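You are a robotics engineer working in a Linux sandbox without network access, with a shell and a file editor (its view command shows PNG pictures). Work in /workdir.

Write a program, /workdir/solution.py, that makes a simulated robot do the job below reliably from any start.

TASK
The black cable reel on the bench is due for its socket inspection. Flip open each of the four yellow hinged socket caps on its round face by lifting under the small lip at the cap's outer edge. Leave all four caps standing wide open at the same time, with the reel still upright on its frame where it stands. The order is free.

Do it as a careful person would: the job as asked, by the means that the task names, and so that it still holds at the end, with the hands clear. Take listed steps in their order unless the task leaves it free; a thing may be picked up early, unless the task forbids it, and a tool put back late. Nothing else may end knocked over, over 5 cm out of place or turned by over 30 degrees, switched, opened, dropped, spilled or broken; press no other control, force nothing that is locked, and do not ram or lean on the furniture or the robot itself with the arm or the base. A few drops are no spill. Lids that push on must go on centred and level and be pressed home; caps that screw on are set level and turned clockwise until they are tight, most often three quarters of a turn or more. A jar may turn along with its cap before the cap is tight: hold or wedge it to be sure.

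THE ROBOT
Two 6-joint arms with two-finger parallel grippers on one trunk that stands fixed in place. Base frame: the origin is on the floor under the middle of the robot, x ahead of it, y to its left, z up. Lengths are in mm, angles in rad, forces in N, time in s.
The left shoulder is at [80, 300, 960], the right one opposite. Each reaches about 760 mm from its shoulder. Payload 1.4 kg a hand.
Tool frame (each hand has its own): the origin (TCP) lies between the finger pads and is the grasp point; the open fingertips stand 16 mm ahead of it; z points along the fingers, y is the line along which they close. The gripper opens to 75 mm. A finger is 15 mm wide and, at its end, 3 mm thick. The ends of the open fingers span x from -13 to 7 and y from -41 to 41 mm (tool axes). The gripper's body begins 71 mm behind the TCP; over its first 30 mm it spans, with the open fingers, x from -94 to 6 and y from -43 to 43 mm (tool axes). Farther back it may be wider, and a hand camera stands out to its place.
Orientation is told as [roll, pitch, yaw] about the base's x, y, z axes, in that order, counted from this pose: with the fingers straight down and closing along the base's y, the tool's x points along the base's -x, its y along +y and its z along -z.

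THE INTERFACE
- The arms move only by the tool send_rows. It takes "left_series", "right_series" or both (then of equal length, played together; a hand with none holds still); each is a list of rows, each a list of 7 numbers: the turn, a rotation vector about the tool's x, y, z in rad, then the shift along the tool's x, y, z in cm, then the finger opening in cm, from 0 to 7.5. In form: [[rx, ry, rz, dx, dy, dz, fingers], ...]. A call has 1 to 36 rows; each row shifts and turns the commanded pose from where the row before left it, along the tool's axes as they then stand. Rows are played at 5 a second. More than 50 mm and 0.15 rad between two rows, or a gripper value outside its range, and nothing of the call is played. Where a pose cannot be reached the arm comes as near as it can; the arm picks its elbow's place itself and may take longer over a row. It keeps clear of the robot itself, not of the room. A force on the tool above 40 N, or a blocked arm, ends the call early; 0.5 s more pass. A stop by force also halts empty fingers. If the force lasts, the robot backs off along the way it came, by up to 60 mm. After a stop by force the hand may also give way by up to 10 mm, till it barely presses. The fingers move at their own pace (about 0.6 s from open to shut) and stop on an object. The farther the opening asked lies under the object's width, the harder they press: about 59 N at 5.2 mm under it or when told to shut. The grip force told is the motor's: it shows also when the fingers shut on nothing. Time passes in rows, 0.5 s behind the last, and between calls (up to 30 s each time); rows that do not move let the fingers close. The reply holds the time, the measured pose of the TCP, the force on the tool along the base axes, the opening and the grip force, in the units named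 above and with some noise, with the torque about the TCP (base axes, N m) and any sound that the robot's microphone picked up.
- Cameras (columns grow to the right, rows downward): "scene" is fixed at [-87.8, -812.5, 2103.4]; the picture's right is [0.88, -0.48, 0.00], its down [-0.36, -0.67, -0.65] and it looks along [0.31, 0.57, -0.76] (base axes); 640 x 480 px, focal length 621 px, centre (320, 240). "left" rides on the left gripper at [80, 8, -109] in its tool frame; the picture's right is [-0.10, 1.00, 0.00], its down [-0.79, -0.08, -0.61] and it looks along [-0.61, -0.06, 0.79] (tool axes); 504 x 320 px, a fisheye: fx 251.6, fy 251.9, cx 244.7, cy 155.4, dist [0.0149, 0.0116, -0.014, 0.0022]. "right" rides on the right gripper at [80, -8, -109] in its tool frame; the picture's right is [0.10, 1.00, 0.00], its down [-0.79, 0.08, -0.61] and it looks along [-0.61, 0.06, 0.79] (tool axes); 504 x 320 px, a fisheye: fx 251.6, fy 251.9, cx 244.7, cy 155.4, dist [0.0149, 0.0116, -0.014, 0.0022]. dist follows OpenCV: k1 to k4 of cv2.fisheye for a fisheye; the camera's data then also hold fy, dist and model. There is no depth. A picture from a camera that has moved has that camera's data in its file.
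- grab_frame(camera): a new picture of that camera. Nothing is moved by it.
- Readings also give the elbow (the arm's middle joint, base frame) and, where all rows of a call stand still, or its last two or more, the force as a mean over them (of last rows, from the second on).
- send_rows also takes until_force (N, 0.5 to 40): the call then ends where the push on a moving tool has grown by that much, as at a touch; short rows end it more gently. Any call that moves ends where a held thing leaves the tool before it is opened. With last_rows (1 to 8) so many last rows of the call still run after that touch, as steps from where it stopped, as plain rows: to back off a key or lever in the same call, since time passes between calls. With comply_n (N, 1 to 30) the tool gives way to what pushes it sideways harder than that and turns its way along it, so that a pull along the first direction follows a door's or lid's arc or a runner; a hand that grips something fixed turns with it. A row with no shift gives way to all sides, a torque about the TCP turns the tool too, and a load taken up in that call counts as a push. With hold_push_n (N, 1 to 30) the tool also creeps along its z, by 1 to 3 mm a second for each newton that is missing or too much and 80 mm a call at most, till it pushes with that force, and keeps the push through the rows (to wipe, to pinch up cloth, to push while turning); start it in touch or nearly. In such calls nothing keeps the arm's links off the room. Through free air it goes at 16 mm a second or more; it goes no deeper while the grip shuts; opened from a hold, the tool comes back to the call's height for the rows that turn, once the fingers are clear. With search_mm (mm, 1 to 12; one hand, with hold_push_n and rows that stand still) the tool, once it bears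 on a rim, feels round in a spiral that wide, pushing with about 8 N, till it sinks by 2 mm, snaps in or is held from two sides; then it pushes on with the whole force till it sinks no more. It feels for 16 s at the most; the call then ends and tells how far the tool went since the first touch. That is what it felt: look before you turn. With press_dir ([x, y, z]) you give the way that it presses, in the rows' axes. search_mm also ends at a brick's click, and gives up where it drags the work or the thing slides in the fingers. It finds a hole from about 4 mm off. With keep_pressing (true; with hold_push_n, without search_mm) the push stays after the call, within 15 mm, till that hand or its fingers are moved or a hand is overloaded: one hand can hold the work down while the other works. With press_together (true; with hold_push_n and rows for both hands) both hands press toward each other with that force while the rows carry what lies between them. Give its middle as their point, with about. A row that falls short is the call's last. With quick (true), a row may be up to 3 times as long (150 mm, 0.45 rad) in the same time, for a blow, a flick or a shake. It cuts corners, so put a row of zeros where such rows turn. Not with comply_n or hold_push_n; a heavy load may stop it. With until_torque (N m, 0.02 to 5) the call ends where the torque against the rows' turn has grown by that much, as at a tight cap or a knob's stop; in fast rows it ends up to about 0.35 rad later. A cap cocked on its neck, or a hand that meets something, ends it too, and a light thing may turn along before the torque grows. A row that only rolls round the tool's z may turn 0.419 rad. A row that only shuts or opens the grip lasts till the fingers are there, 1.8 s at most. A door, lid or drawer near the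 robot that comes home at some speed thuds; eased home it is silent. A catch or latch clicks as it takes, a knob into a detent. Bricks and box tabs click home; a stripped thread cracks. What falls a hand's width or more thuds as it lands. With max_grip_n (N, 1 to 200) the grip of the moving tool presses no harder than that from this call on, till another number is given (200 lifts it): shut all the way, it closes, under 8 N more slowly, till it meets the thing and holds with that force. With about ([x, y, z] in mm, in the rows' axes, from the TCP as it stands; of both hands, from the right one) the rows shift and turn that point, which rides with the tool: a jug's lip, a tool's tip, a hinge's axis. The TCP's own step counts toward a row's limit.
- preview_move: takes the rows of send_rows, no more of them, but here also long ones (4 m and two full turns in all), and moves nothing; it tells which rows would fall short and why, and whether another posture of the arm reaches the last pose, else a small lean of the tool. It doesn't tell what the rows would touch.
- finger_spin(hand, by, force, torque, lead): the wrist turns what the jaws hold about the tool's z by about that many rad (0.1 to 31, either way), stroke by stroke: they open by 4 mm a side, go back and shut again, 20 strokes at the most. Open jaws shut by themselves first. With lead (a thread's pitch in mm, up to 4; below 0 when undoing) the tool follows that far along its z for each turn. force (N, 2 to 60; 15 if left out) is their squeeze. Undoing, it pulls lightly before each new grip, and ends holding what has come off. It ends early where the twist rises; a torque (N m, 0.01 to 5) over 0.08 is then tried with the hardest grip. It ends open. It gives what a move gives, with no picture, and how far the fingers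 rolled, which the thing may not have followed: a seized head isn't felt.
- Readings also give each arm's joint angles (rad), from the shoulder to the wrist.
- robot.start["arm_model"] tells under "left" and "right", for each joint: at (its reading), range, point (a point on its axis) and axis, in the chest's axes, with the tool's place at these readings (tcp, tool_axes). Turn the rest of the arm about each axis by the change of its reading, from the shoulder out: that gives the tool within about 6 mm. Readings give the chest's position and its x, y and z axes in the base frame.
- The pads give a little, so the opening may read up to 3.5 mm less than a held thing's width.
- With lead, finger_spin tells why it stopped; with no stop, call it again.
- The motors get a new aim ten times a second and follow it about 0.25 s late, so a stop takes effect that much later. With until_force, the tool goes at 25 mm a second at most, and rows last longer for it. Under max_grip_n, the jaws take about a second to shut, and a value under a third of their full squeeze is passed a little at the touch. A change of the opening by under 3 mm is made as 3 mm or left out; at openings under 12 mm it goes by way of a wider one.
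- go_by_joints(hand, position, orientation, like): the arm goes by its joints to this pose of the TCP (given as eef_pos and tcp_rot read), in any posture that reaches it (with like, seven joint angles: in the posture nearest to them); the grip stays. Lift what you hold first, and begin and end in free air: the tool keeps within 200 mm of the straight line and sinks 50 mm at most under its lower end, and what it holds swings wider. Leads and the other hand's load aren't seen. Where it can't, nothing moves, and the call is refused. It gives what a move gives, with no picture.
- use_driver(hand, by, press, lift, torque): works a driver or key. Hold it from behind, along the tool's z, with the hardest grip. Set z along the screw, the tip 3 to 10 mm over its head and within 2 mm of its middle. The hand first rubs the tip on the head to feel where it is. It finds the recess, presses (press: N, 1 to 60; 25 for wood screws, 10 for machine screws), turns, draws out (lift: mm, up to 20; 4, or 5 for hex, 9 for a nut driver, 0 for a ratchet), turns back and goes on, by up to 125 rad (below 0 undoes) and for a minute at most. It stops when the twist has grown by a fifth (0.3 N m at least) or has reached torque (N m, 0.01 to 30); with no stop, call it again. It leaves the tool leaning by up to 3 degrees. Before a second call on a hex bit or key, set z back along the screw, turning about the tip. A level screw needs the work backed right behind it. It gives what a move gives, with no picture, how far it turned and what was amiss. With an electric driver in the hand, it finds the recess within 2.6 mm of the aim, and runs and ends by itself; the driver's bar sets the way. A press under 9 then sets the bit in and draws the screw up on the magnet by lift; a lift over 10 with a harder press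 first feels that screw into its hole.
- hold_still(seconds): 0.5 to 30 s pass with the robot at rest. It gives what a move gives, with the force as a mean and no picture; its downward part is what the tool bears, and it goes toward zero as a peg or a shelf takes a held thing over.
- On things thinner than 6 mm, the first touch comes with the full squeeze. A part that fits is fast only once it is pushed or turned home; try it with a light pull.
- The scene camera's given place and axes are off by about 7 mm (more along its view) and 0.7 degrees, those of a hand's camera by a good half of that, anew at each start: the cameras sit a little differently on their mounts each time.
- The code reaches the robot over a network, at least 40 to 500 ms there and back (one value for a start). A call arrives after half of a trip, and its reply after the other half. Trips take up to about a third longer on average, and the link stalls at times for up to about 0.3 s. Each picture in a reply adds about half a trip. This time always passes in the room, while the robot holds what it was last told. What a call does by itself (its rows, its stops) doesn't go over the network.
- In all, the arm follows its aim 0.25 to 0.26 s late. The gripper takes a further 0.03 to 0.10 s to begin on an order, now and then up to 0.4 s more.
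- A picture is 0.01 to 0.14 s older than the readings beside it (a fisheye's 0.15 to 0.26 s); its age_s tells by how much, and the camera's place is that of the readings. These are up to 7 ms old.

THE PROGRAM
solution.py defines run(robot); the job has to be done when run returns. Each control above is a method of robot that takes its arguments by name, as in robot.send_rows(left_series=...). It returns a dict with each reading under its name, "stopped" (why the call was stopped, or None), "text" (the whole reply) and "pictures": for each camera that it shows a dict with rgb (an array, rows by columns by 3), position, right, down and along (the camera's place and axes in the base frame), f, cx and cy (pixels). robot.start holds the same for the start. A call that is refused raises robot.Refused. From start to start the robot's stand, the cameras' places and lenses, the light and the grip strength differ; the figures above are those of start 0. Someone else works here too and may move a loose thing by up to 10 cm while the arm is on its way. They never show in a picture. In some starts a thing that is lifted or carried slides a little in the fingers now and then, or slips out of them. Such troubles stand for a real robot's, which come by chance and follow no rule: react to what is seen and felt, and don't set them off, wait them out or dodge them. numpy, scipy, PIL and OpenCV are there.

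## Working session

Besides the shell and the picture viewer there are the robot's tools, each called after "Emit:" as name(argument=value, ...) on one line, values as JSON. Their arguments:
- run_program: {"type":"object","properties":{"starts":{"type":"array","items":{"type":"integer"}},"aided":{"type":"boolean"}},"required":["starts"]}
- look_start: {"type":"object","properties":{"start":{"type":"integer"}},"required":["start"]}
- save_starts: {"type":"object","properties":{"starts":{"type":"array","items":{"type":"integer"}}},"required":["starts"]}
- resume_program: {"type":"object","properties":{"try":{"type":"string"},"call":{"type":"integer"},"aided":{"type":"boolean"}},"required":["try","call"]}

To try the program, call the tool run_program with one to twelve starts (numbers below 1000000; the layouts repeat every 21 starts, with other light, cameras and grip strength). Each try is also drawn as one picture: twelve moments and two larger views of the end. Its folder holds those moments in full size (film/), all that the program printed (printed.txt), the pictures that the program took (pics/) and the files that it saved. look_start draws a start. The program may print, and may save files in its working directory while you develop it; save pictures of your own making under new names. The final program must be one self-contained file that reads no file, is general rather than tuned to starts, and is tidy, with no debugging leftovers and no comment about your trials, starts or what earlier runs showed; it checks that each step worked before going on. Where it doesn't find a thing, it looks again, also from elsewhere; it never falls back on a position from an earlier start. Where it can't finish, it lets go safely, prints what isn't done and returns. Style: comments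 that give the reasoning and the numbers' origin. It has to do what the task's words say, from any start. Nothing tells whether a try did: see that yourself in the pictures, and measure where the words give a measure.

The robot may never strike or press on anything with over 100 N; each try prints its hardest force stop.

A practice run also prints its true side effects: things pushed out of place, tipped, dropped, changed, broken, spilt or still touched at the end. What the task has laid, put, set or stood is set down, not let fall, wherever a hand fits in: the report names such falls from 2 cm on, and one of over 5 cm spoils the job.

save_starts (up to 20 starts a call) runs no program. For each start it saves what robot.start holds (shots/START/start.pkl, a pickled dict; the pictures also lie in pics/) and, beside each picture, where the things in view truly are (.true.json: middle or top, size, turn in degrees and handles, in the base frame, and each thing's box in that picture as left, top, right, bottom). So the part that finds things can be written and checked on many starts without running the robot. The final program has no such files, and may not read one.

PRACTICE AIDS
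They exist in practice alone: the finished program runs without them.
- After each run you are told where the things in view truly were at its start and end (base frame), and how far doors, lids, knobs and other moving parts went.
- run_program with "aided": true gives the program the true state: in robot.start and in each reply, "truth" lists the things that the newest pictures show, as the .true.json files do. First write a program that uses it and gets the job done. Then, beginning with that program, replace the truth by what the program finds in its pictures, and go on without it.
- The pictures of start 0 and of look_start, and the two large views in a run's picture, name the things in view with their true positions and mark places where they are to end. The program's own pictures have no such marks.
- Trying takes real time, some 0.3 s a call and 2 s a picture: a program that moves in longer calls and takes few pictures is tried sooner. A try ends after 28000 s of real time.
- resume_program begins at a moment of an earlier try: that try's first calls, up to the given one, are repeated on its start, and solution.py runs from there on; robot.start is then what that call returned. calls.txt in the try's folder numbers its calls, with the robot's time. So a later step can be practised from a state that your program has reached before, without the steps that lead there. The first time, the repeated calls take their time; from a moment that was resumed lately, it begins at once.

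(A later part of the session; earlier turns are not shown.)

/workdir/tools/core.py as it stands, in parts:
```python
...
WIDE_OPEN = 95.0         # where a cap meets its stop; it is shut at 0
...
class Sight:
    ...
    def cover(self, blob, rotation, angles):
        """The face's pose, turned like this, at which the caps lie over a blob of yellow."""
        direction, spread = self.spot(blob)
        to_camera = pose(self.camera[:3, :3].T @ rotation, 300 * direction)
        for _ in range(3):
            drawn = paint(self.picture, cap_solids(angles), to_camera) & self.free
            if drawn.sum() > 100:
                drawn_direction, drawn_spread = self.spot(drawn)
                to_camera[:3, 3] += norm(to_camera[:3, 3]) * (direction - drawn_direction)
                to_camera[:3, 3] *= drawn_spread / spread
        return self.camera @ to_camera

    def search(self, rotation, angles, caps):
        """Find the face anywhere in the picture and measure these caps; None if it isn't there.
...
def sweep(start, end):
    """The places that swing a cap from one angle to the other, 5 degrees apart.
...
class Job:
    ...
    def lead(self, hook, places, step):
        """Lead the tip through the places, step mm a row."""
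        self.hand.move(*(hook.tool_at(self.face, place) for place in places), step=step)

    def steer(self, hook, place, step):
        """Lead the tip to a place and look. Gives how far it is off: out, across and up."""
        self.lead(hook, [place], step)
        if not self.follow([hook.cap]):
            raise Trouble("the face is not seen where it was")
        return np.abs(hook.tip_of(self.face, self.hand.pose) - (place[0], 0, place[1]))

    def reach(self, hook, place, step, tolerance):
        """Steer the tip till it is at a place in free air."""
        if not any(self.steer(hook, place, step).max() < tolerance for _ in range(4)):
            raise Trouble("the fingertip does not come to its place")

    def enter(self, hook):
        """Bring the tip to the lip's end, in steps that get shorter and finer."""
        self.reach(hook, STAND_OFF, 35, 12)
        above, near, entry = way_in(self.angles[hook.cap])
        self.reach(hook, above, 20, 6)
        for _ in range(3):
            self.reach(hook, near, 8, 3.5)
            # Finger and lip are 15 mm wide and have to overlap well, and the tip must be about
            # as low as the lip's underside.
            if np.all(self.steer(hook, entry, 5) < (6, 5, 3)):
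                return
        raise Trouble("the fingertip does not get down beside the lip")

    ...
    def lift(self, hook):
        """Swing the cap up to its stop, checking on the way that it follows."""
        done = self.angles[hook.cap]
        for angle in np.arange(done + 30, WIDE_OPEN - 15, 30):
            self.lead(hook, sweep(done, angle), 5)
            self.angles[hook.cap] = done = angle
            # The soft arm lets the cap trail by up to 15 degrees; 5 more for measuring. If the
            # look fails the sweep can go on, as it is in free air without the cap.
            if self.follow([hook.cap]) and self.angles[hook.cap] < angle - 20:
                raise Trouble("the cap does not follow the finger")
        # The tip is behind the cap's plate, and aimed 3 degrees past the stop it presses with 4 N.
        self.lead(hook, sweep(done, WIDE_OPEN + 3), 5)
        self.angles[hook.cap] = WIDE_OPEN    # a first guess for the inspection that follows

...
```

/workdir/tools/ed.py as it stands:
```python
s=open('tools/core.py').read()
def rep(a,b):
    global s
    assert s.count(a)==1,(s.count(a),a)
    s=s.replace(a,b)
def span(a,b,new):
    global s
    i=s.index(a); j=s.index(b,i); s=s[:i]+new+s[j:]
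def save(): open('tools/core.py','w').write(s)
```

```bash
cd /workdir && cat > tools/st.py <<'E'
import sys,re,glob,numpy as np
from collections import defaultdict
np.set_printoptions(precision=1,suppress=True,linewidth=220)
T=defaultdict(lambda:defaultdict(list)); v=lambda k,l:np.array(re.search(k+r' \[(.*?)\]',l)[1].split(),float)
for d in sorted(sum([glob.glob(a) for a in sys.argv[1:]],[])):
    for l in open(d+'/log.txt'):
        if '===' in l: m=re.search(r'cap (\d) at (\d+) (\w)\w+ tilt (\d+) lean (\S+)',l); key=(m[1],m[3],m[4] if m[1]!='2' else '20',m[5] if m[1]!='2' else '35+')
        if ' goal ' in l and 'UNSEEN' not in l:
            g=v('goal',l); T[key][f'{g[0]:.0f},{g[1]:.0f}'].append(np.r_[v('tip',l),v('read',l),v(' F',l)])
        if 'withdraw' in l and v('from',l)[2]>35: T[key]['end'].append(np.r_[v('from',l),v(' F',l)])
for key in sorted(T):
    print(key)
    for g in ('86,24','86,8','80,-2','70,-1','58,22','end'):
        A=np.array(T[key][g])
        if len(A)>2: print('   ',g.ljust(6),len(A),A.mean(0),'sd',A.std(0), ('up '+str(np.sort(A[:,2]))) if g=='80,-2' else ('out '+str(np.sort(A[:,0]))) if g=='end' else '')
E
python tools/st.py 'runs/01[234]_*'
```

```text
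('0', 'l', '25', '0')
    86,24  7 [87.   0.2 23.6 86.8  0.2 24.7 -5.2  3.   8.2] sd [1.3 1.1 0.9 0.5 0.7 0.4 0.8 0.4 1.5] 
    86,8   7 [86.9  0.6  8.1 87.2  0.8  8.2 -3.8  2.3  6.2] sd [0.7 0.4 0.3 0.4 0.5 0.3 2.2 1.2 3.1] 
    80,-2  7 [81.7  0.3 -0.7 81.6  0.5 -0.6 -2.9  1.4  6.7] sd [1.2 0.5 0.3 1.1 0.6 0.4 1.6 1.2 2.5] up [-1.2 -0.9 -0.9 -0.7 -0.6 -0.6 -0.2]
    70,-1  7 [78.4 -0.7 -1.  78.7  0.1 -1.   5.1 -3.1 -5.6] sd [0.2 1.1 0.4 0.6 1.1 0.4 1.  0.7 1.6] 
    58,22  7 [66.3  1.4 19.3 66.8 -1.3 20.5  3.5 -2.  -5.7] sd [1.7 0.9 0.7 1.7 0.7 0.5 1.1 1.5 1.7] 
    end    7 [18.8 -1.7 48.2  2.6 -1.2 -1. ] sd [0.3 0.6 0.5 0.9 0.8 1.3] out [18.4 18.4 18.8 18.8 19.1 19.1 19.2]
('0', 'l', '30', '0')
    86,24  9 [85.8  1.  23.4 86.1  0.6 25.4 -6.   2.8  7. ] sd [3.  1.5 1.  1.2 1.1 0.5 0.8 0.5 1. ] 
    86,8   8 [86.4  0.7  9.5 86.1  1.1  9.2 -5.1  2.2  6.2] sd [0.9 0.6 0.7 0.6 0.6 0.5 1.8 0.8 2.2] 
    80,-2  8 [80.2  0.2 -0.2 80.2  0.4 -0.1 -3.5  2.   5.7] sd [1.1 0.4 0.3 0.7 0.5 0.3 1.9 1.  2.6] up [-0.6 -0.5 -0.5 -0.3 -0.2 -0.2 -0.1  0.4]
    70,-1  8 [78.6 -0.3 -0.6 78.9  0.1 -0.4  5.3 -2.5 -3.2] sd [0.2 0.5 0.2 0.3 0.6 0.3 0.7 1.  0.8] 
    58,22  8 [63.2  0.9 19.2 64.  -1.9 20.7  2.7 -2.  -4.5] sd [2.9 0.5 0.8 1.7 0.3 0.5 0.6 0.7 0.8] 
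    end    8 [19.2 -2.1 48.4  3.7 -2.3 -2.2] sd [0.5 0.7 0.6 0.8 0.9 0.9] out [18.1 18.9 19.2 19.3 19.4 19.6 19.7 19.7]
('0', 'l', '30', '15')
('0', 'l', '40', '15')
    86,24  5 [85.6  0.7 23.8 85.5 -0.2 24.6 -5.1  1.3  5.3] sd [1.4 2.4 0.8 0.5 0.9 0.5 3.1 0.9 3. ] 
    86,8   5 [85.6  0.5  7.7 85.9  0.2  8.7 -6.7  2.   7.4] sd [0.9 0.9 0.6 1.  0.7 0.3 1.8 0.9 1.4] 
    80,-2  5 [80.1 -0.8  0.  80.6 -0.4 -0.1 -1.8  0.4  4.1] sd [1.2 1.2 0.3 1.6 0.7 0.3 4.9 1.4 4.3] up [-0.3 -0.2  0.   0.2  0.4]
    70,-1  5 [78.3 -1.8 -0.4 78.2 -1.  -0.   5.4 -1.7 -3.4] sd [0.2 1.7 0.3 0.5 1.6 0.3 0.6 0.8 0.2] 
    58,22  5 [55.6  0.8 19.2 57.6 -1.3 19.9  3.3 -1.7 -6.1] sd [1.2 1.  0.9 0.8 0.8 1.  2.2 0.5 1.4] 
    end    5 [21.  -0.7 48.4  4.  -2.5 -4.1] sd [0.2 0.5 0.3 1.  0.5 1.5] out [20.7 21.  21.  21.1 21.3]
('1', 'l', '40', '-15')
('1', 'l', '40', '0')
    86,24  24 [86.   1.2 22.8 86.4  1.1 24.5 -0.5  1.9  5.1] sd [1.5 3.3 1.  0.9 0.9 1.  0.6 1.  3.9] 
    86,8   24 [86.3  0.9  8.1 86.6  0.9  8.6 -0.2  1.5  3.9] sd [1.  2.7 1.  0.8 2.  0.9 0.7 1.2 4.3] 
    80,-2  22 [83.7  1.  -0.6 81.4  0.6  0.3  1.9  1.7  7.8] sd [1.8 1.8 0.4 1.3 1.5 0.5 0.9 1.2 2.4] up [-1.4 -1.3 -1.3 -1.1 -1.1 -1.  -0.9 -0.8 -0.8 -0.7 -0.7 -0.6 -0.6 -0.5 -0.4 -0.3 -0.3 -0.2 -0.2 -0.2 -0.   0.2]
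    70,-1  20 [80.1  0.8 -0.8 79.   0.9 -1.3  4.1 -0.5  5.6] sd [1.8 1.6 0.5 1.8 1.4 0.5 1.  1.4 3.2] 
    58,22  20 [59.   2.6 20.5 60.5  2.5 20.  -0.1 -0.8 -5.2] sd [3.2 2.3 1.5 2.8 1.9 1.2 0.7 0.5 1. ] 
    end    20 [20.1  0.8 48.2  3.7  1.1  5.8] sd [0.9 1.1 1.6 0.8 1.  2. ] out [17.6 18.3 18.7 19.8 19.8 19.8 19.9 20.  20.1 20.2 20.3 20.6 20.6 20.8 20.8 20.8 20.8 20.9 21.  21.3]
('1', 'l', '40', '15')
('2', 'l', '20', '35+')
    86,24  21 [86.1  0.3 24.5 86.  -0.4 24.5 -1.5 -0.7  5.8] sd [2.7 2.1 0.9 1.  0.6 0.6 0.7 0.7 1.3] 
    86,8   21 [86.1 -0.4  8.1 85.5 -0.4  8.3 -0.9 -0.4  5. ] sd [0.9 1.  0.6 1.  0.7 0.4 1.1 0.7 2.2] 
    80,-2  21 [80.1 -0.9 -1.2 79.8  0.6 -0.5 -1.  -1.3  5.1] sd [0.8 1.1 0.3 0.8 0.8 0.4 1.1 0.9 1.7] up [-1.8 -1.7 -1.7 -1.6 -1.5 -1.4 -1.4 -1.3 -1.3 -1.2 -1.2 -1.1 -1.1 -1.1 -1.  -0.9 -0.9 -0.9 -0.7 -0.7 -0.6]
    70,-1  21 [79.5  0.1 -0.9 78.1  1.2 -0.5  3.3 -0.5  1. ] sd [0.2 1.2 0.6 0.4 1.2 0.5 1.2 0.6 2. ] 
    58,22  21 [73.2  0.8 21.3 72.8  1.  21.7  2.9  0.6 -4.7] sd [1.3 0.9 1.1 1.5 0.9 0.7 1.  0.7 2. ] 
    end    21 [21.1  1.3 50.8  3.9 -0.5  0.9] sd [1.2 0.7 1.4 0.7 0.9 2.2] out [18.5 18.9 19.1 19.4 19.7 20.8 21.  21.1 21.1 21.3 21.5 21.5 21.6 21.6 21.7 21.8 21.8 22.2 22.4 22.5 22.8]
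('3', 'r', '40', '15')
    86,24  30 [87.3  0.1 22.7 87.   0.2 24.4  1.5 -0.4  3.8] sd [2.6 4.4 2.  0.8 2.5 1.  1.6 1.1 5.3] 
    86,8   37 [86.7 -1.6  8.4 87.3 -1.3  8.5  0.9 -0.4  2.3] sd [1.7 4.6 1.5 1.2 3.6 1.  2.5 1.2 6.1] 
    80,-2  25 [83.   1.6  0.8 81.  -0.3  1.8  5.   1.5 10.7] sd [1.6 1.9 0.6 1.2 2.  0.8 1.3 1.1 2.5] up [-0.5 -0.3 -0.2  0.   0.1  0.4  0.4  0.6  0.7  0.8  0.8  0.8  0.8  0.9  0.9  0.9  1.   1.1  1.2  1.4  1.5  1.5  1.7  1.7  2. ]
    70,-1  19 [78.4  0.6 -1.2 77.1 -1.1  0.4  7.   2.2 10.8] sd [1.6 1.6 1.4 1.7 1.4 0.6 1.5 1.2 2.9] 
    58,22  18 [59.8 -5.1 20.  61.  -4.4 20.3 -2.4 -0.8 -5.7] sd [3.8 2.4 2.4 3.1 1.6 2.1 0.9 0.6 1.5] 
    end    19 [21.4 -1.4 47.2  6.4  1.   6.1] sd [1.8 1.4 1.4 0.9 0.5 1.6] out [15.3 19.2 20.6 20.8 20.9 21.1 21.1 21.2 21.3 21.3 21.6 21.8 21.8 22.3 22.4 22.7 22.9 23.5 24.1]
('3', 'r', '40', '30')
    86,24  4 [88.3 -2.9 22.  87.8 -2.7 24.1  1.2 -1.6  1.4] sd [2.5 6.2 3.4 1.3 3.7 1.  3.3 0.9 7.6] 
```

```bash
cd /workdir && cat > /tmp/e.py <<'E'
import sys; sys.path.insert(0,'tools')
from ed import *
rep('''        self.reach(hook, above, 20, 6)
        for _ in range(3):
            self.reach(hook, near, 8, 3.5)
            # Finger and lip are 15 mm wide and have to overlap well, and the tip must be about
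            # as low as the lip's underside.
            if np.all(self.steer(hook, entry, 5) < (6, 5, 3)):
''','''        for _ in range(3):
            # The play in the joints is only taken up by a run of some length in one direction.
            self.reach(hook, above, 20, 6)
            self.reach(hook, near, 8, 3.5)
            # Finger and lip are 15 mm wide and have to overlap well. The tip must be on the hub,
            # which a leaning finger meets up to 2 mm early, with its corner.
            if np.all(self.steer(hook, entry, 5) < (6, 5, 4.5)):
''')
rep('''        # The tip is behind the cap's plate, and aimed 3 degrees past the stop it presses with 4 N.
        self.lead(hook, sweep(done, WIDE_OPEN + 3), 5)
''','''        # The tip is behind the cap's plate, and aimed 7 degrees past the stop it presses with 5 N.
        self.lead(hook, sweep(done, WIDE_OPEN + 7), 5)
''')
save()
E
python /tmp/e.py && cat tools/core.py tools/shim.py > solution.py && python -c "import solution" && rm -f log.txt
```

```text
(no output)
```

Emit:
run_program(starts=[112,104,200,201,202,203,204,205,206,207,208,209])

```text
start 112: the program ran to its end; ended at 137 s after 99 calls; force stops 0; side effects: none; picture: runs/015_start112/film.png
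truly, at the start (base frame, mm): cable reel first socket flap middle [660.0, 68.0, 1096.0], turned to 0.1 degrees (shut 0.0, open 95.0); cable reel second socket flap middle [660.0, 36.0, 1041.0], turned to -0.0 degrees (shut 0.0, open 95.0); cable reel third socket flap middle [660.0, 91.0, 1009.0], turned to -0.0 degrees (shut 0.0, open 95.0); cable reel fourth socket flap middle [660.0, 123.0, 1064.0], turned to 0.0 degrees (shut 0.0, open 95.0); tall carton long front flap middle [444.0, 304.0, 653.0], turned to 96.0 degrees (shut 0.0, open 190.0); staple gun lever middle [388.0, -629.0, 914.0], turned to -0.0 degrees (shut 0.0, open 22.0); paper roll stand far brake knob middle [246.0, 501.0, 605.0], turned to -0.0 degrees (shut 0.0, open 120.0); staple gun middle [459.0, -649.0, 914.0], turned -90.0 degrees; paper roll stand tear bar middle [20.0, 552.0, 754.0], turned to -0.0 degrees (shut 0.0, open 18.0); moulded foam insert middle [640.0, 535.0, 1006.0], turned -93.0 degrees; tall carton short right flap middle [608.0, 200.0, 618.0], turned to 61.7 degrees (shut 0.0, open 190.0); black-taped carton middle [645.0, 535.0, 980.0], turned -93.0 degrees
truly, at the end (base frame, mm): cable reel first socket flap middle [639.0, 76.0, 1069.0], turned to 95.0 degrees (shut 0.0, open 95.0); cable reel second socket flap middle [639.0, 64.0, 1048.0], turned to 95.0 degrees (shut 0.0, open 95.0); cable reel third socket flap middle [639.0, 85.0, 1035.0], turned to 93.1 degrees (shut 0.0, open 95.0); cable reel fourth socket flap middle [640.0, 97.0, 1057.0], turned to 95.0 degrees (shut 0.0, open 95.0); staple gun lever middle [388.0, -629.0, 914.0], turned to -0.0 degrees (shut 0.0, open 22.0); moulded foam insert middle [640.0, 535.0, 1006.0], turned -93.0 degrees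; black-taped carton middle [645.0, 535.0, 980.0], turned -93.0 degrees; staple gun middle [459.0, -649.0, 914.0], turned -90.0 degrees; cable reel drum middle [740.0, 80.0, 1052.0], turned to 1.5 degrees (shut 0.0, open 360.0)
truly, parts that move: cable reel first socket flap turns from 0 (shut) to 95 (open) degrees: 0.1 at the start, 0 to 95 on the way, 95 at the end; cable reel second socket flap turns from 0 (shut) to 95 (open) degrees: -0 at the start, -0 to 95 on the way, 95 at the end; cable reel third socket flap turns from 0 (shut) to 95 (open) degrees: -0 at the start, -0 to 95 on the way, 93.1 at the end; cable reel fourth socket flap turns from 0 (shut) to 95 (open) degrees: 0 at the start, 0 to 95 on the way, 95 at the end; tall carton long front flap turns from 0 (shut) to 190 (open) degrees: 96 at the start, 96 to 96 on the way, 96 at the end; staple gun lever turns from 0 (shut) to 22 (open) degrees: -0 at the start, -0 to -0 on the way, -0 at the end; paper roll stand far brake knob turns from 0 (shut) to 120 (open) degrees: -0 at the start, -0 to -0 on the way, -0 at the end; paper roll stand tear bar turns from 0 (shut) to 18 (open) degrees: -0 at the start, -0 to -0 on the way, -0 at the end
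All four caps stand wide open.

start 104: the program ran to its end; ended at 126 s after 88 calls; force stops 0; side effects: none; picture: runs/015_start104/film.png
truly, at the start (base frame, mm): cable reel first socket flap middle [610.0, 68.0, 1096.0], turned to 0.1 degrees (shut 0.0, open 95.0); cable reel second socket flap middle [610.0, 36.0, 1041.0], turned to -0.0 degrees (shut 0.0, open 95.0); cable reel third socket flap middle [610.0, 91.0, 1009.0], turned to -0.0 degrees (shut 0.0, open 95.0); cable reel fourth socket flap middle [610.0, 123.0, 1064.0], turned to 0.0 degrees (shut 0.0, open 95.0); tall carton long front flap middle [394.0, 304.0, 653.0], turned to 96.0 degrees (shut 0.0, open 190.0); staple gun lever middle [338.0, -629.0, 914.0], turned to -0.0 degrees (shut 0.0, open 22.0); staple gun middle [409.0, -649.0, 914.0], turned -90.0 degrees; paper roll stand far brake knob middle [196.0, 501.0, 605.0], turned to -0.0 degrees (shut 0.0, open 120.0); moulded foam insert middle [590.0, 535.0, 1006.0], turned -93.0 degrees; tall carton short right flap middle [558.0, 200.0, 618.0], turned to 61.7 degrees (shut 0.0, open 190.0); black-taped carton middle [595.0, 535.0, 980.0], turned -93.0 degrees; paper roll stand tear bar middle [-30.0, 552.0, 754.0], turned to -0.0 degrees (shut 0.0, open 18.0); stretch film dispenser middle [769.0, -287.0, 936.0], turned -52.0 degrees
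truly, at the end (base frame, mm): cable reel first socket flap middle [589.0, 76.0, 1069.0], turned to 95.0 degrees (shut 0.0, open 95.0); cable reel second socket flap middle [589.0, 64.0, 1047.0], turned to 95.0 degrees (shut 0.0, open 95.0); cable reel third socket flap middle [589.0, 86.0, 1036.0], turned to 94.1 degrees (shut 0.0, open 95.0); cable reel fourth socket flap middle [589.0, 97.0, 1057.0], turned to 95.0 degrees (shut 0.0, open 95.0); moulded foam insert middle [590.0, 535.0, 1006.0], turned -93.0 degrees; staple gun lever middle [338.0, -629.0, 914.0], turned to -0.0 degrees (shut 0.0, open 22.0); black-taped carton middle [595.0, 535.0, 980.0], turned -93.0 degrees; staple gun middle [409.0, -649.0, 914.0], turned -90.0 degrees; cable reel drum middle [690.0, 81.0, 1052.0], turned to 2.0 degrees (shut 0.0, open 360.0); black-taped carton long back flap middle [696.0, 530.0, 1079.0], turned to 42.0 degrees (shut 0.0, open 190.0); stretch film dispenser middle [769.0, -287.0, 936.0], turned -52.0 degrees; cable reel middle [696.0, 81.0, 1058.0], turned -90.0 degrees
truly, parts that move: cable reel first socket flap turns from 0 (shut) to 95 (open) degrees: 0.1 at the start, 0.1 to 95 on the way, 95 at the end; cable reel second socket flap turns from 0 (shut) to 95 (open) degrees: -0 at the start, -0 to 95 on the way, 95 at the end; cable reel third socket flap turns from 0 (shut) to 95 (open) degrees: -0 at the start, -0 to 95 on the way, 94.1 at the end; cable reel fourth socket flap turns from 0 (shut) to 95 (open) degrees: 0 at the start, 0 to 95 on the way, 95 at the end; tall carton long front flap turns from 0 (shut) to 190 (open) degrees: 96 at the start, 96 to 96 on the way, 96 at the end; staple gun lever turns from 0 (shut) to 22 (open) degrees: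 -0 at the start, -0 to -0 on the way, -0 at the end; paper roll stand far brake knob turns from 0 (shut) to 120 (open) degrees: -0 at the start, -0 to -0 on the way, -0 at the end; tall carton short right flap turns from 0 (shut) to 190 (open) degrees: 61.7 at the start, 61.7 to 61.7 on the way, 61.7 at the end
All four caps stand wide open.

start 200: the program ran to its end; ended at 142 s after 88 calls; force stops 0; side effects: none; picture: runs/015_start200/film.png
truly, at the start (base frame, mm): cable reel first socket flap middle [610.0, 68.0, 1096.0], turned to 0.1 degrees (shut 0.0, open 95.0); cable reel second socket flap middle [610.0, 36.0, 1041.0], turned to -0.0 degrees (shut 0.0, open 95.0); cable reel third socket flap middle [610.0, 91.0, 1009.0], turned to -0.0 degrees (shut 0.0, open 95.0); cable reel fourth socket flap middle [610.0, 123.0, 1064.0], turned to 0.0 degrees (shut 0.0, open 95.0); tall carton long front flap middle [394.0, 304.0, 653.0], turned to 96.0 degrees (shut 0.0, open 190.0); staple gun lever middle [338.0, -629.0, 914.0], turned to -0.0 degrees (shut 0.0, open 22.0); staple gun middle [409.0, -649.0, 914.0], turned -90.0 degrees; paper roll stand far brake knob middle [196.0, 501.0, 605.0], turned to -0.0 degrees (shut 0.0, open 120.0); black-taped carton middle [595.0, 535.0, 980.0], turned -93.0 degrees; tall carton short right flap middle [558.0, 200.0, 618.0], turned to 61.7 degrees (shut 0.0, open 190.0); paper roll stand tear bar middle [-30.0, 552.0, 754.0], turned to -0.0 degrees (shut 0.0, open 18.0); stretch film dispenser middle [769.0, -287.0, 936.0], turned -52.0 degrees
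truly, at the end (base frame, mm): cable reel first socket flap middle [588.0, 75.0, 1069.0], turned to 95.0 degrees (shut 0.0, open 95.0); cable reel second socket flap middle [588.0, 64.0, 1048.0], turned to 95.0 degrees (shut 0.0, open 95.0); cable reel third socket flap middle [587.0, 85.0, 1036.0], turned to 94.0 degrees (shut 0.0, open 95.0); cable reel fourth socket flap middle [588.0, 96.0, 1057.0], turned to 95.0 degrees (shut 0.0, open 95.0); black-taped carton middle [595.0, 535.0, 980.0], turned -93.0 degrees; staple gun lever middle [338.0, -629.0, 914.0], turned to -0.0 degrees (shut 0.0, open 22.0); cable reel drum middle [689.0, 80.0, 1052.0], turned to 0.9 degrees (shut 0.0, open 360.0); staple gun middle [409.0, -649.0, 914.0], turned -90.0 degrees; black-taped carton long back flap middle [696.0, 530.0, 1079.0], turned to 42.0 degrees (shut 0.0, open 190.0); cable reel middle [694.0, 80.0, 1058.0], turned -90.0 degrees
truly, parts that move: cable reel first socket flap turns from 0 (shut) to 95 (open) degrees: 0.1 at the start, 0.1 to 95 on the way, 95 at the end; cable reel second socket flap turns from 0 (shut) to 95 (open) degrees: -0 at the start, -0 to 95 on the way, 95 at the end; cable reel third socket flap turns from 0 (shut) to 95 (open) degrees: -0 at the start, -0 to 95 on the way, 94 at the end; cable reel fourth socket flap turns from 0 (shut) to 95 (open) degrees: 0 at the start, 0 to 95 on the way, 95 at the end; tall carton long front flap turns from 0 (shut) to 190 (open) degrees: 96 at the start, 96 to 96 on the way, 96 at the end; staple gun lever turns from 0 (shut) to 22 (open) degrees: -0 at the start, -0 to -0 on the way, -0 at the end; paper roll stand far brake knob turns from 0 (shut) to 120 (open) degrees: -0 at the start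, -0 to -0 on the way, -0 at the end; tall carton short right flap turns from 0 (shut) to 190 (open) degrees: 61.7 at the start, 61.7 to 61.7 on the way, 61.7 at the end
All four caps stand wide open.

start 201: the program ran to its end; ended at 128 s after 88 calls; force stops 0; side effects: none; picture: runs/015_start201/film.png
truly, at the start (base frame, mm): cable reel first socket flap middle [560.0, 68.0, 1096.0], turned to 0.1 degrees (shut 0.0, open 95.0); cable reel second socket flap middle [560.0, 36.0, 1041.0], turned to -0.0 degrees (shut 0.0, open 95.0); cable reel third socket flap middle [560.0, 91.0, 1009.0], turned to -0.0 degrees (shut 0.0, open 95.0); cable reel fourth socket flap middle [560.0, 123.0, 1064.0], turned to 0.0 degrees (shut 0.0, open 95.0); staple gun lever middle [288.0, -629.0, 914.0], turned to -0.0 degrees (shut 0.0, open 22.0); staple gun middle [359.0, -649.0, 914.0], turned -90.0 degrees; moulded foam insert middle [540.0, 535.0, 1006.0], turned -93.0 degrees; black-taped carton middle [545.0, 535.0, 980.0], turned -93.0 degrees; staple gun magazine slider middle [403.0, -753.0, 914.0], slid to 0.0 (shut 0.0, open 90.0); tall carton long front flap middle [344.0, 304.0, 653.0], turned to 96.0 degrees (shut 0.0, open 190.0); cable reel drum middle [637.0, 80.0, 1052.0], turned to 0.2 degrees (shut 0.0, open 360.0); black-taped carton long back flap middle [646.0, 530.0, 1079.0], turned to 42.0 degrees (shut 0.0, open 190.0); cable reel middle [643.0, 80.0, 1058.0], turned -90.0 degrees
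truly, at the end (base frame, mm): cable reel first socket flap middle [540.0, 75.0, 1069.0], turned to 95.0 degrees (shut 0.0, open 95.0); cable reel second socket flap middle [539.0, 64.0, 1048.0], turned to 95.0 degrees (shut 0.0, open 95.0); cable reel third socket flap middle [539.0, 85.0, 1035.0], turned to 93.1 degrees (shut 0.0, open 95.0); cable reel fourth socket flap middle [540.0, 96.0, 1057.0], turned to 95.0 degrees (shut 0.0, open 95.0); moulded foam insert middle [540.0, 535.0, 1006.0], turned -93.0 degrees; cable reel drum middle [640.0, 79.0, 1052.0], turned to 1.6 degrees (shut 0.0, open 360.0); black-taped carton middle [545.0, 535.0, 980.0], turned -93.0 degrees; black-taped carton long back flap middle [646.0, 530.0, 1079.0], turned to 42.0 degrees (shut 0.0, open 190.0); cable reel middle [646.0, 79.0, 1058.0], turned -90.0 degrees; stretch film dispenser middle [719.0, -287.0, 936.0], turned -52.0 degrees; staple gun middle [359.0, -649.0, 914.0], turned -90.0 degrees
truly, parts that move: cable reel first socket flap turns from 0 (shut) to 95 (open) degrees: 0.1 at the start, 0 to 95 on the way, 95 at the end; cable reel second socket flap turns from 0 (shut) to 95 (open) degrees: -0 at the start, -0 to 95 on the way, 95 at the end; cable reel third socket flap turns from 0 (shut) to 95 (open) degrees: -0 at the start, -0 to 95 on the way, 93.1 at the end; cable reel fourth socket flap turns from 0 (shut) to 95 (open) degrees: 0 at the start, 0 to 95 on the way, 95 at the end; staple gun lever turns from 0 (shut) to 22 (open) degrees: -0 at the start, -0 to -0 on the way, -0 at the end; staple gun magazine slider slides from 0 (shut) to 90 (open) mm: 0 at the start, 0 to 0 on the way, 0 at the end; tall carton long front flap turns from 0 (shut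) to 190 (open) degrees: 96 at the start, 96 to 96 on the way, 96 at the end; cable reel drum turns from 0 (shut) to 360 (open) degrees: 0.2 at the start, -0.1 to 2 on the way, 1.6 at the end
All four caps stand wide open.

start 202: the program ran to its end; ended at 167 s after 109 calls; force stops 0; side effects: none; picture: runs/015_start202/film.png
truly, at the start (base frame, mm): cable reel first socket flap middle [660.0, 68.0, 1096.0], turned to 0.1 degrees (shut 0.0, open 95.0); cable reel second socket flap middle [660.0, 36.0, 1041.0], turned to -0.0 degrees (shut 0.0, open 95.0); cable reel third socket flap middle [660.0, 91.0, 1009.0], turned to -0.0 degrees (shut 0.0, open 95.0); cable reel fourth socket flap middle [660.0, 123.0, 1064.0], turned to 0.0 degrees (shut 0.0, open 95.0); tall carton long front flap middle [444.0, 304.0, 653.0], turned to 96.0 degrees (shut 0.0, open 190.0); paper roll stand far brake knob middle [246.0, 501.0, 605.0], turned to -0.0 degrees (shut 0.0, open 120.0); staple gun middle [459.0, -649.0, 914.0], turned -90.0 degrees; paper roll stand tear bar middle [20.0, 552.0, 754.0], turned to -0.0 degrees (shut 0.0, open 18.0); moulded foam insert middle [640.0, 535.0, 1006.0], turned -93.0 degrees; tall carton short right flap middle [608.0, 200.0, 618.0], turned to 61.7 degrees (shut 0.0, open 190.0); black-taped carton middle [645.0, 535.0, 980.0], turned -93.0 degrees
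truly, at the end (base frame, mm): cable reel first socket flap middle [639.0, 76.0, 1069.0], turned to 95.0 degrees (shut 0.0, open 95.0); cable reel second socket flap middle [638.0, 64.0, 1048.0], turned to 95.0 degrees (shut 0.0, open 95.0); cable reel third socket flap middle [638.0, 86.0, 1036.0], turned to 93.8 degrees (shut 0.0, open 95.0); cable reel fourth socket flap middle [639.0, 97.0, 1057.0], turned to 95.0 degrees (shut 0.0, open 95.0); staple gun lever middle [388.0, -629.0, 914.0], turned to -0.0 degrees (shut 0.0, open 22.0); moulded foam insert middle [640.0, 535.0, 1006.0], turned -93.0 degrees; black-taped carton middle [645.0, 535.0, 980.0], turned -93.0 degrees; staple gun middle [459.0, -649.0, 914.0], turned -90.0 degrees; cable reel drum middle [739.0, 80.0, 1052.0], turned to 1.7 degrees (shut 0.0, open 360.0)
truly, parts that move: cable reel first socket flap turns from 0 (shut) to 95 (open) degrees: 0.1 at the start, 0.1 to 95 on the way, 95 at the end; cable reel second socket flap turns from 0 (shut) to 95 (open) degrees: -0 at the start, -0 to 95 on the way, 95 at the end; cable reel third socket flap turns from 0 (shut) to 95 (open) degrees: -0 at the start, -0 to 95 on the way, 93.8 at the end; cable reel fourth socket flap turns from 0 (shut) to 95 (open) degrees: 0 at the start, 0 to 95 on the way, 95 at the end; tall carton long front flap turns from 0 (shut) to 190 (open) degrees: 96 at the start, 96 to 96 on the way, 96 at the end; paper roll stand far brake knob turns from 0 (shut) to 120 (open) degrees: -0 at the start, -0 to -0 on the way, -0 at the end; paper roll stand tear bar turns from 0 (shut) to 18 (open) degrees: -0 at the start, -0 to -0 on the way, -0 at the end; tall carton short right flap turns from 0 (shut) to 190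 (open) degrees: 61.7 at the start, 61.7 to 61.7 on the way, 61.7 at the end
All four caps stand wide open.

start 203: the program ran to its end; ended at 145 s after 90 calls; force stops 0; side effects: none; picture: runs/015_start203/film.png
truly, at the start (base frame, mm): cable reel first socket flap middle [610.0, 68.0, 1096.0], turned to 0.1 degrees (shut 0.0, open 95.0); cable reel second socket flap middle [610.0, 36.0, 1041.0], turned to -0.0 degrees (shut 0.0, open 95.0); cable reel third socket flap middle [610.0, 91.0, 1009.0], turned to -0.0 degrees (shut 0.0, open 95.0); cable reel fourth socket flap middle [610.0, 123.0, 1064.0], turned to 0.0 degrees (shut 0.0, open 95.0); tall carton long front flap middle [394.0, 304.0, 653.0], turned to 96.0 degrees (shut 0.0, open 190.0); staple gun middle [409.0, -649.0, 914.0], turned -90.0 degrees; paper roll stand far brake knob middle [196.0, 501.0, 605.0], turned to -0.0 degrees (shut 0.0, open 120.0); black-taped carton middle [595.0, 535.0, 980.0], turned -93.0 degrees; tall carton short right flap middle [558.0, 200.0, 618.0], turned to 61.7 degrees (shut 0.0, open 190.0); paper roll stand tear bar middle [-30.0, 552.0, 754.0], turned to -0.0 degrees (shut 0.0, open 18.0); stretch film dispenser middle [769.0, -287.0, 936.0], turned -52.0 degrees
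truly, at the end (base frame, mm): cable reel first socket flap middle [589.0, 75.0, 1069.0], turned to 95.0 degrees (shut 0.0, open 95.0); cable reel second socket flap middle [589.0, 64.0, 1048.0], turned to 95.0 degrees (shut 0.0, open 95.0); cable reel third socket flap middle [589.0, 85.0, 1036.0], turned to 93.9 degrees (shut 0.0, open 95.0); cable reel fourth socket flap middle [589.0, 96.0, 1057.0], turned to 95.0 degrees (shut 0.0, open 95.0); black-taped carton middle [595.0, 535.0, 980.0], turned -93.0 degrees; cable reel drum middle [690.0, 80.0, 1052.0], turned to 1.6 degrees (shut 0.0, open 360.0); staple gun middle [409.0, -649.0, 914.0], turned -90.0 degrees; black-taped carton long back flap middle [696.0, 530.0, 1079.0], turned to 42.0 degrees (shut 0.0, open 190.0)
truly, parts that move: cable reel first socket flap turns from 0 (shut) to 95 (open) degrees: 0.1 at the start, 0 to 95 on the way, 95 at the end; cable reel second socket flap turns from 0 (shut) to 95 (open) degrees: -0 at the start, -0 to 95 on the way, 95 at the end; cable reel third socket flap turns from 0 (shut) to 95 (open) degrees: -0 at the start, -0 to 95 on the way, 93.9 at the end; cable reel fourth socket flap turns from 0 (shut) to 95 (open) degrees: 0 at the start, 0 to 95 on the way, 95 at the end; tall carton long front flap turns from 0 (shut) to 190 (open) degrees: 96 at the start, 96 to 96 on the way, 96 at the end; paper roll stand far brake knob turns from 0 (shut) to 120 (open) degrees: -0 at the start, -0 to -0 on the way, -0 at the end; tall carton short right flap turns from 0 (shut) to 190 (open) degrees: 61.7 at the start, 61.7 to 61.7 on the way, 61.7 at the end; paper roll stand tear bar turns from 0 (shut) to 18 (open) degrees: -0 at the start, -0 to -0 on the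 way, -0 at the end
All four caps stand wide open.

start 204: the program ran to its end; ended at 134 s after 88 calls; force stops 0; side effects: none; picture: runs/015_start204/film.png
truly, at the start (base frame, mm): cable reel first socket flap middle [560.0, 68.0, 1096.0], turned to 0.1 degrees (shut 0.0, open 95.0); cable reel second socket flap middle [560.0, 36.0, 1041.0], turned to -0.0 degrees (shut 0.0, open 95.0); cable reel third socket flap middle [560.0, 91.0, 1009.0], turned to -0.0 degrees (shut 0.0, open 95.0); cable reel fourth socket flap middle [560.0, 123.0, 1064.0], turned to 0.0 degrees (shut 0.0, open 95.0); staple gun lever middle [288.0, -629.0, 914.0], turned to -0.0 degrees (shut 0.0, open 22.0); staple gun middle [359.0, -649.0, 914.0], turned -90.0 degrees; moulded foam insert middle [540.0, 535.0, 1006.0], turned -93.0 degrees; black-taped carton middle [545.0, 535.0, 980.0], turned -93.0 degrees; staple gun magazine slider middle [403.0, -753.0, 914.0], slid to 0.0 (shut 0.0, open 90.0); tall carton long front flap middle [344.0, 304.0, 653.0], turned to 96.0 degrees (shut 0.0, open 190.0); cable reel drum middle [637.0, 80.0, 1052.0], turned to 0.2 degrees (shut 0.0, open 360.0); black-taped carton long back flap middle [646.0, 530.0, 1079.0], turned to 42.0 degrees (shut 0.0, open 190.0); cable reel middle [643.0, 80.0, 1058.0], turned -90.0 degrees
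truly, at the end (base frame, mm): cable reel first socket flap middle [538.0, 75.0, 1069.0], turned to 95.0 degrees (shut 0.0, open 95.0); cable reel second socket flap middle [538.0, 63.0, 1048.0], turned to 95.0 degrees (shut 0.0, open 95.0); cable reel third socket flap middle [538.0, 84.0, 1036.0], turned to 94.0 degrees (shut 0.0, open 95.0); cable reel fourth socket flap middle [538.0, 96.0, 1057.0], turned to 95.0 degrees (shut 0.0, open 95.0); moulded foam insert middle [540.0, 535.0, 1006.0], turned -93.0 degrees; cable reel drum middle [639.0, 79.0, 1052.0], turned to 0.8 degrees (shut 0.0, open 360.0); black-taped carton middle [545.0, 535.0, 980.0], turned -93.0 degrees; cable reel middle [644.0, 79.0, 1058.0], turned -90.0 degrees; black-taped carton long back flap middle [646.0, 530.0, 1079.0], turned to 42.0 degrees (shut 0.0, open 190.0); stretch film dispenser middle [719.0, -287.0, 936.0], turned -52.0 degrees; staple gun middle [359.0, -649.0, 914.0], turned -90.0 degrees
truly, parts that move: cable reel first socket flap turns from 0 (shut) to 95 (open) degrees: 0.1 at the start, 0.1 to 95 on the way, 95 at the end; cable reel second socket flap turns from 0 (shut) to 95 (open) degrees: -0 at the start, -0 to 95 on the way, 95 at the end; cable reel third socket flap turns from 0 (shut) to 95 (open) degrees: -0 at the start, -0 to 95 on the way, 94 at the end; cable reel fourth socket flap turns from 0 (shut) to 95 (open) degrees: 0 at the start, 0 to 95 on the way, 95 at the end; staple gun lever turns from 0 (shut) to 22 (open) degrees: -0 at the start, -0 to -0 on the way, -0 at the end; staple gun magazine slider slides from 0 (shut) to 90 (open) mm: 0 at the start, 0 to 0 on the way, 0 at the end; tall carton long front flap turns from 0 (shut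) to 190 (open) degrees: 96 at the start, 96 to 96 on the way, 96 at the end; cable reel drum turns from 0 (shut) to 360 (open) degrees: 0.2 at the start, 0.1 to 1.1 on the way, 0.8 at the end
All four caps stand wide open.

start 205: the program ran to its end; ended at 133 s after 88 calls; force stops 0; side effects: none; picture: runs/015_start205/film.png
truly, at the start (base frame, mm): cable reel first socket flap middle [660.0, 68.0, 1096.0], turned to 0.1 degrees (shut 0.0, open 95.0); cable reel second socket flap middle [660.0, 36.0, 1041.0], turned to -0.0 degrees (shut 0.0, open 95.0); cable reel third socket flap middle [660.0, 91.0, 1009.0], turned to -0.0 degrees (shut 0.0, open 95.0); cable reel fourth socket flap middle [660.0, 123.0, 1064.0], turned to 0.0 degrees (shut 0.0, open 95.0); tall carton long front flap middle [444.0, 304.0, 653.0], turned to 96.0 degrees (shut 0.0, open 190.0); staple gun lever middle [388.0, -629.0, 914.0], turned to -0.0 degrees (shut 0.0, open 22.0); paper roll stand far brake knob middle [246.0, 501.0, 605.0], turned to -0.0 degrees (shut 0.0, open 120.0); staple gun middle [459.0, -649.0, 914.0], turned -90.0 degrees; paper roll stand tear bar middle [20.0, 552.0, 754.0], turned to -0.0 degrees (shut 0.0, open 18.0); moulded foam insert middle [640.0, 535.0, 1006.0], turned -93.0 degrees; tall carton short right flap middle [608.0, 200.0, 618.0], turned to 61.7 degrees (shut 0.0, open 190.0); black-taped carton middle [645.0, 535.0, 980.0], turned -93.0 degrees
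truly, at the end (base frame, mm): cable reel first socket flap middle [638.0, 75.0, 1069.0], turned to 95.0 degrees (shut 0.0, open 95.0); cable reel second socket flap middle [638.0, 64.0, 1048.0], turned to 95.0 degrees (shut 0.0, open 95.0); cable reel third socket flap middle [638.0, 85.0, 1035.0], turned to 92.8 degrees (shut 0.0, open 95.0); cable reel fourth socket flap middle [638.0, 96.0, 1057.0], turned to 95.0 degrees (shut 0.0, open 95.0); staple gun lever middle [388.0, -629.0, 914.0], turned to -0.0 degrees (shut 0.0, open 22.0); moulded foam insert middle [640.0, 535.0, 1006.0], turned -93.0 degrees; staple gun middle [459.0, -649.0, 914.0], turned -90.0 degrees; black-taped carton middle [645.0, 535.0, 980.0], turned -93.0 degrees
truly, parts that move: cable reel first socket flap turns from 0 (shut) to 95 (open) degrees: 0.1 at the start, 0.1 to 95 on the way, 95 at the end; cable reel second socket flap turns from 0 (shut) to 95 (open) degrees: -0 at the start, -0 to 95 on the way, 95 at the end; cable reel third socket flap turns from 0 (shut) to 95 (open) degrees: -0 at the start, -0 to 95 on the way, 92.8 at the end; cable reel fourth socket flap turns from 0 (shut) to 95 (open) degrees: 0 at the start, 0 to 95 on the way, 95 at the end; tall carton long front flap turns from 0 (shut) to 190 (open) degrees: 96 at the start, 96 to 96 on the way, 96 at the end; staple gun lever turns from 0 (shut) to 22 (open) degrees: -0 at the start, -0 to -0 on the way, -0 at the end; paper roll stand far brake knob turns from 0 (shut) to 120 (open) degrees: -0 at the start, -0 to -0 on the way, -0 at the end; paper roll stand tear bar turns from 0 (shut) to 18 (open) degrees: -0 at the start, -0 to -0 on the way, -0 at the end
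All four caps stand wide open.

start 206: the program ran to its end; ended at 135 s after 89 calls; force stops 0; side effects: none; picture: runs/015_start206/film.png
truly, at the start (base frame, mm): cable reel first socket flap middle [610.0, 68.0, 1096.0], turned to 0.1 degrees (shut 0.0, open 95.0); cable reel second socket flap middle [610.0, 36.0, 1041.0], turned to -0.0 degrees (shut 0.0, open 95.0); cable reel third socket flap middle [610.0, 91.0, 1009.0], turned to -0.0 degrees (shut 0.0, open 95.0); cable reel fourth socket flap middle [610.0, 123.0, 1064.0], turned to 0.0 degrees (shut 0.0, open 95.0); tall carton long front flap middle [394.0, 304.0, 653.0], turned to 96.0 degrees (shut 0.0, open 190.0); staple gun lever middle [338.0, -629.0, 914.0], turned to -0.0 degrees (shut 0.0, open 22.0); staple gun middle [409.0, -649.0, 914.0], turned -90.0 degrees; paper roll stand far brake knob middle [196.0, 501.0, 605.0], turned to -0.0 degrees (shut 0.0, open 120.0); moulded foam insert middle [590.0, 535.0, 1006.0], turned -93.0 degrees; black-taped carton middle [595.0, 535.0, 980.0], turned -93.0 degrees; tall carton short right flap middle [558.0, 200.0, 618.0], turned to 61.7 degrees (shut 0.0, open 190.0); paper roll stand tear bar middle [-30.0, 552.0, 754.0], turned to -0.0 degrees (shut 0.0, open 18.0); stretch film dispenser middle [769.0, -287.0, 936.0], turned -52.0 degrees
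truly, at the end (base frame, mm): cable reel first socket flap middle [589.0, 76.0, 1069.0], turned to 95.0 degrees (shut 0.0, open 95.0); cable reel second socket flap middle [589.0, 64.0, 1048.0], turned to 95.0 degrees (shut 0.0, open 95.0); cable reel third socket flap middle [589.0, 86.0, 1036.0], turned to 94.1 degrees (shut 0.0, open 95.0); cable reel fourth socket flap middle [589.0, 97.0, 1057.0], turned to 95.0 degrees (shut 0.0, open 95.0); moulded foam insert middle [590.0, 535.0, 1006.0], turned -93.0 degrees; black-taped carton middle [595.0, 535.0, 980.0], turned -93.0 degrees; staple gun lever middle [338.0, -629.0, 914.0], turned to -0.0 degrees (shut 0.0, open 22.0); cable reel drum middle [690.0, 80.0, 1052.0], turned to 1.6 degrees (shut 0.0, open 360.0); staple gun middle [409.0, -649.0, 914.0], turned -90.0 degrees; black-taped carton long back flap middle [696.0, 530.0, 1079.0], turned to 42.0 degrees (shut 0.0, open 190.0); cable reel middle [696.0, 80.0, 1058.0], turned -90.0 degrees
truly, parts that move: cable reel first socket flap turns from 0 (shut) to 95 (open) degrees: 0.1 at the start, 0.1 to 95 on the way, 95 at the end; cable reel second socket flap turns from 0 (shut) to 95 (open) degrees: -0 at the start, -0 to 95 on the way, 95 at the end; cable reel third socket flap turns from 0 (shut) to 95 (open) degrees: -0 at the start, -0 to 95 on the way, 94.1 at the end; cable reel fourth socket flap turns from 0 (shut) to 95 (open) degrees: 0 at the start, 0 to 95 on the way, 95 at the end; tall carton long front flap turns from 0 (shut) to 190 (open) degrees: 96 at the start, 96 to 96 on the way, 96 at the end; staple gun lever turns from 0 (shut) to 22 (open) degrees: -0 at the start, -0 to -0 on the way, -0 at the end; paper roll stand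 far brake knob turns from 0 (shut) to 120 (open) degrees: -0 at the start, -0 to -0 on the way, -0 at the end; tall carton short right flap turns from 0 (shut) to 190 (open) degrees: 61.7 at the start, 61.7 to 61.7 on the way, 61.7 at the end
All four caps stand wide open.

start 207: the program ran to its end; ended at 130 s after 93 calls; force stops 0; side effects: none; picture: runs/015_start207/film.png
truly, at the start (base frame, mm): cable reel first socket flap middle [660.0, 68.0, 1096.0], turned to 0.1 degrees (shut 0.0, open 95.0); cable reel second socket flap middle [660.0, 36.0, 1041.0], turned to -0.0 degrees (shut 0.0, open 95.0); cable reel third socket flap middle [660.0, 91.0, 1009.0], turned to -0.0 degrees (shut 0.0, open 95.0); cable reel fourth socket flap middle [660.0, 123.0, 1064.0], turned to 0.0 degrees (shut 0.0, open 95.0); tall carton long front flap middle [444.0, 304.0, 653.0], turned to 96.0 degrees (shut 0.0, open 190.0); staple gun lever middle [388.0, -629.0, 914.0], turned to -0.0 degrees (shut 0.0, open 22.0); paper roll stand far brake knob middle [246.0, 501.0, 605.0], turned to -0.0 degrees (shut 0.0, open 120.0); staple gun middle [459.0, -649.0, 914.0], turned -90.0 degrees; paper roll stand tear bar middle [20.0, 552.0, 754.0], turned to -0.0 degrees (shut 0.0, open 18.0); moulded foam insert middle [640.0, 535.0, 1006.0], turned -93.0 degrees; tall carton short right flap middle [608.0, 200.0, 618.0], turned to 61.7 degrees (shut 0.0, open 190.0); black-taped carton middle [645.0, 535.0, 980.0], turned -93.0 degrees
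truly, at the end (base frame, mm): cable reel first socket flap middle [639.0, 76.0, 1069.0], turned to 95.0 degrees (shut 0.0, open 95.0); cable reel second socket flap middle [639.0, 65.0, 1047.0], turned to 95.0 degrees (shut 0.0, open 95.0); cable reel third socket flap middle [639.0, 86.0, 1036.0], turned to 94.0 degrees (shut 0.0, open 95.0); cable reel fourth socket flap middle [639.0, 98.0, 1057.0], turned to 95.0 degrees (shut 0.0, open 95.0); staple gun lever middle [388.0, -629.0, 914.0], turned to -0.0 degrees (shut 0.0, open 22.0); moulded foam insert middle [640.0, 535.0, 1006.0], turned -93.0 degrees; black-taped carton middle [645.0, 535.0, 980.0], turned -93.0 degrees; staple gun middle [459.0, -649.0, 914.0], turned -90.0 degrees
truly, parts that move: cable reel first socket flap turns from 0 (shut) to 95 (open) degrees: 0.1 at the start, 0.1 to 95 on the way, 95 at the end; cable reel second socket flap turns from 0 (shut) to 95 (open) degrees: -0 at the start, -0 to 95 on the way, 95 at the end; cable reel third socket flap turns from 0 (shut) to 95 (open) degrees: -0 at the start, -0 to 95 on the way, 94 at the end; cable reel fourth socket flap turns from 0 (shut) to 95 (open) degrees: 0 at the start, 0 to 95 on the way, 95 at the end; tall carton long front flap turns from 0 (shut) to 190 (open) degrees: 96 at the start, 96 to 96 on the way, 96 at the end; staple gun lever turns from 0 (shut) to 22 (open) degrees: -0 at the start, -0 to -0 on the way, -0 at the end; paper roll stand far brake knob turns from 0 (shut) to 120 (open) degrees: -0 at the start, -0 to -0 on the way, -0 at the end; paper roll stand tear bar turns from 0 (shut) to 18 (open) degrees: -0 at the start, -0 to -0 on the way, -0 at the end
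All four caps stand wide open.

start 208: the program ran to its end; ended at 122 s after 88 calls; force stops 0; side effects: none; picture: runs/015_start208/film.png
truly, at the start (base frame, mm): cable reel first socket flap middle [610.0, 68.0, 1096.0], turned to 0.1 degrees (shut 0.0, open 95.0); cable reel second socket flap middle [610.0, 36.0, 1041.0], turned to -0.0 degrees (shut 0.0, open 95.0); cable reel third socket flap middle [610.0, 91.0, 1009.0], turned to -0.0 degrees (shut 0.0, open 95.0); cable reel fourth socket flap middle [610.0, 123.0, 1064.0], turned to 0.0 degrees (shut 0.0, open 95.0); tall carton long front flap middle [394.0, 304.0, 653.0], turned to 96.0 degrees (shut 0.0, open 190.0); staple gun lever middle [338.0, -629.0, 914.0], turned to -0.0 degrees (shut 0.0, open 22.0); staple gun middle [409.0, -649.0, 914.0], turned -90.0 degrees; paper roll stand far brake knob middle [196.0, 501.0, 605.0], turned to -0.0 degrees (shut 0.0, open 120.0); moulded foam insert middle [590.0, 535.0, 1006.0], turned -93.0 degrees; black-taped carton middle [595.0, 535.0, 980.0], turned -93.0 degrees; tall carton short right flap middle [558.0, 200.0, 618.0], turned to 61.7 degrees (shut 0.0, open 190.0); paper roll stand tear bar middle [-30.0, 552.0, 754.0], turned to -0.0 degrees (shut 0.0, open 18.0); stretch film dispenser middle [769.0, -287.0, 936.0], turned -52.0 degrees
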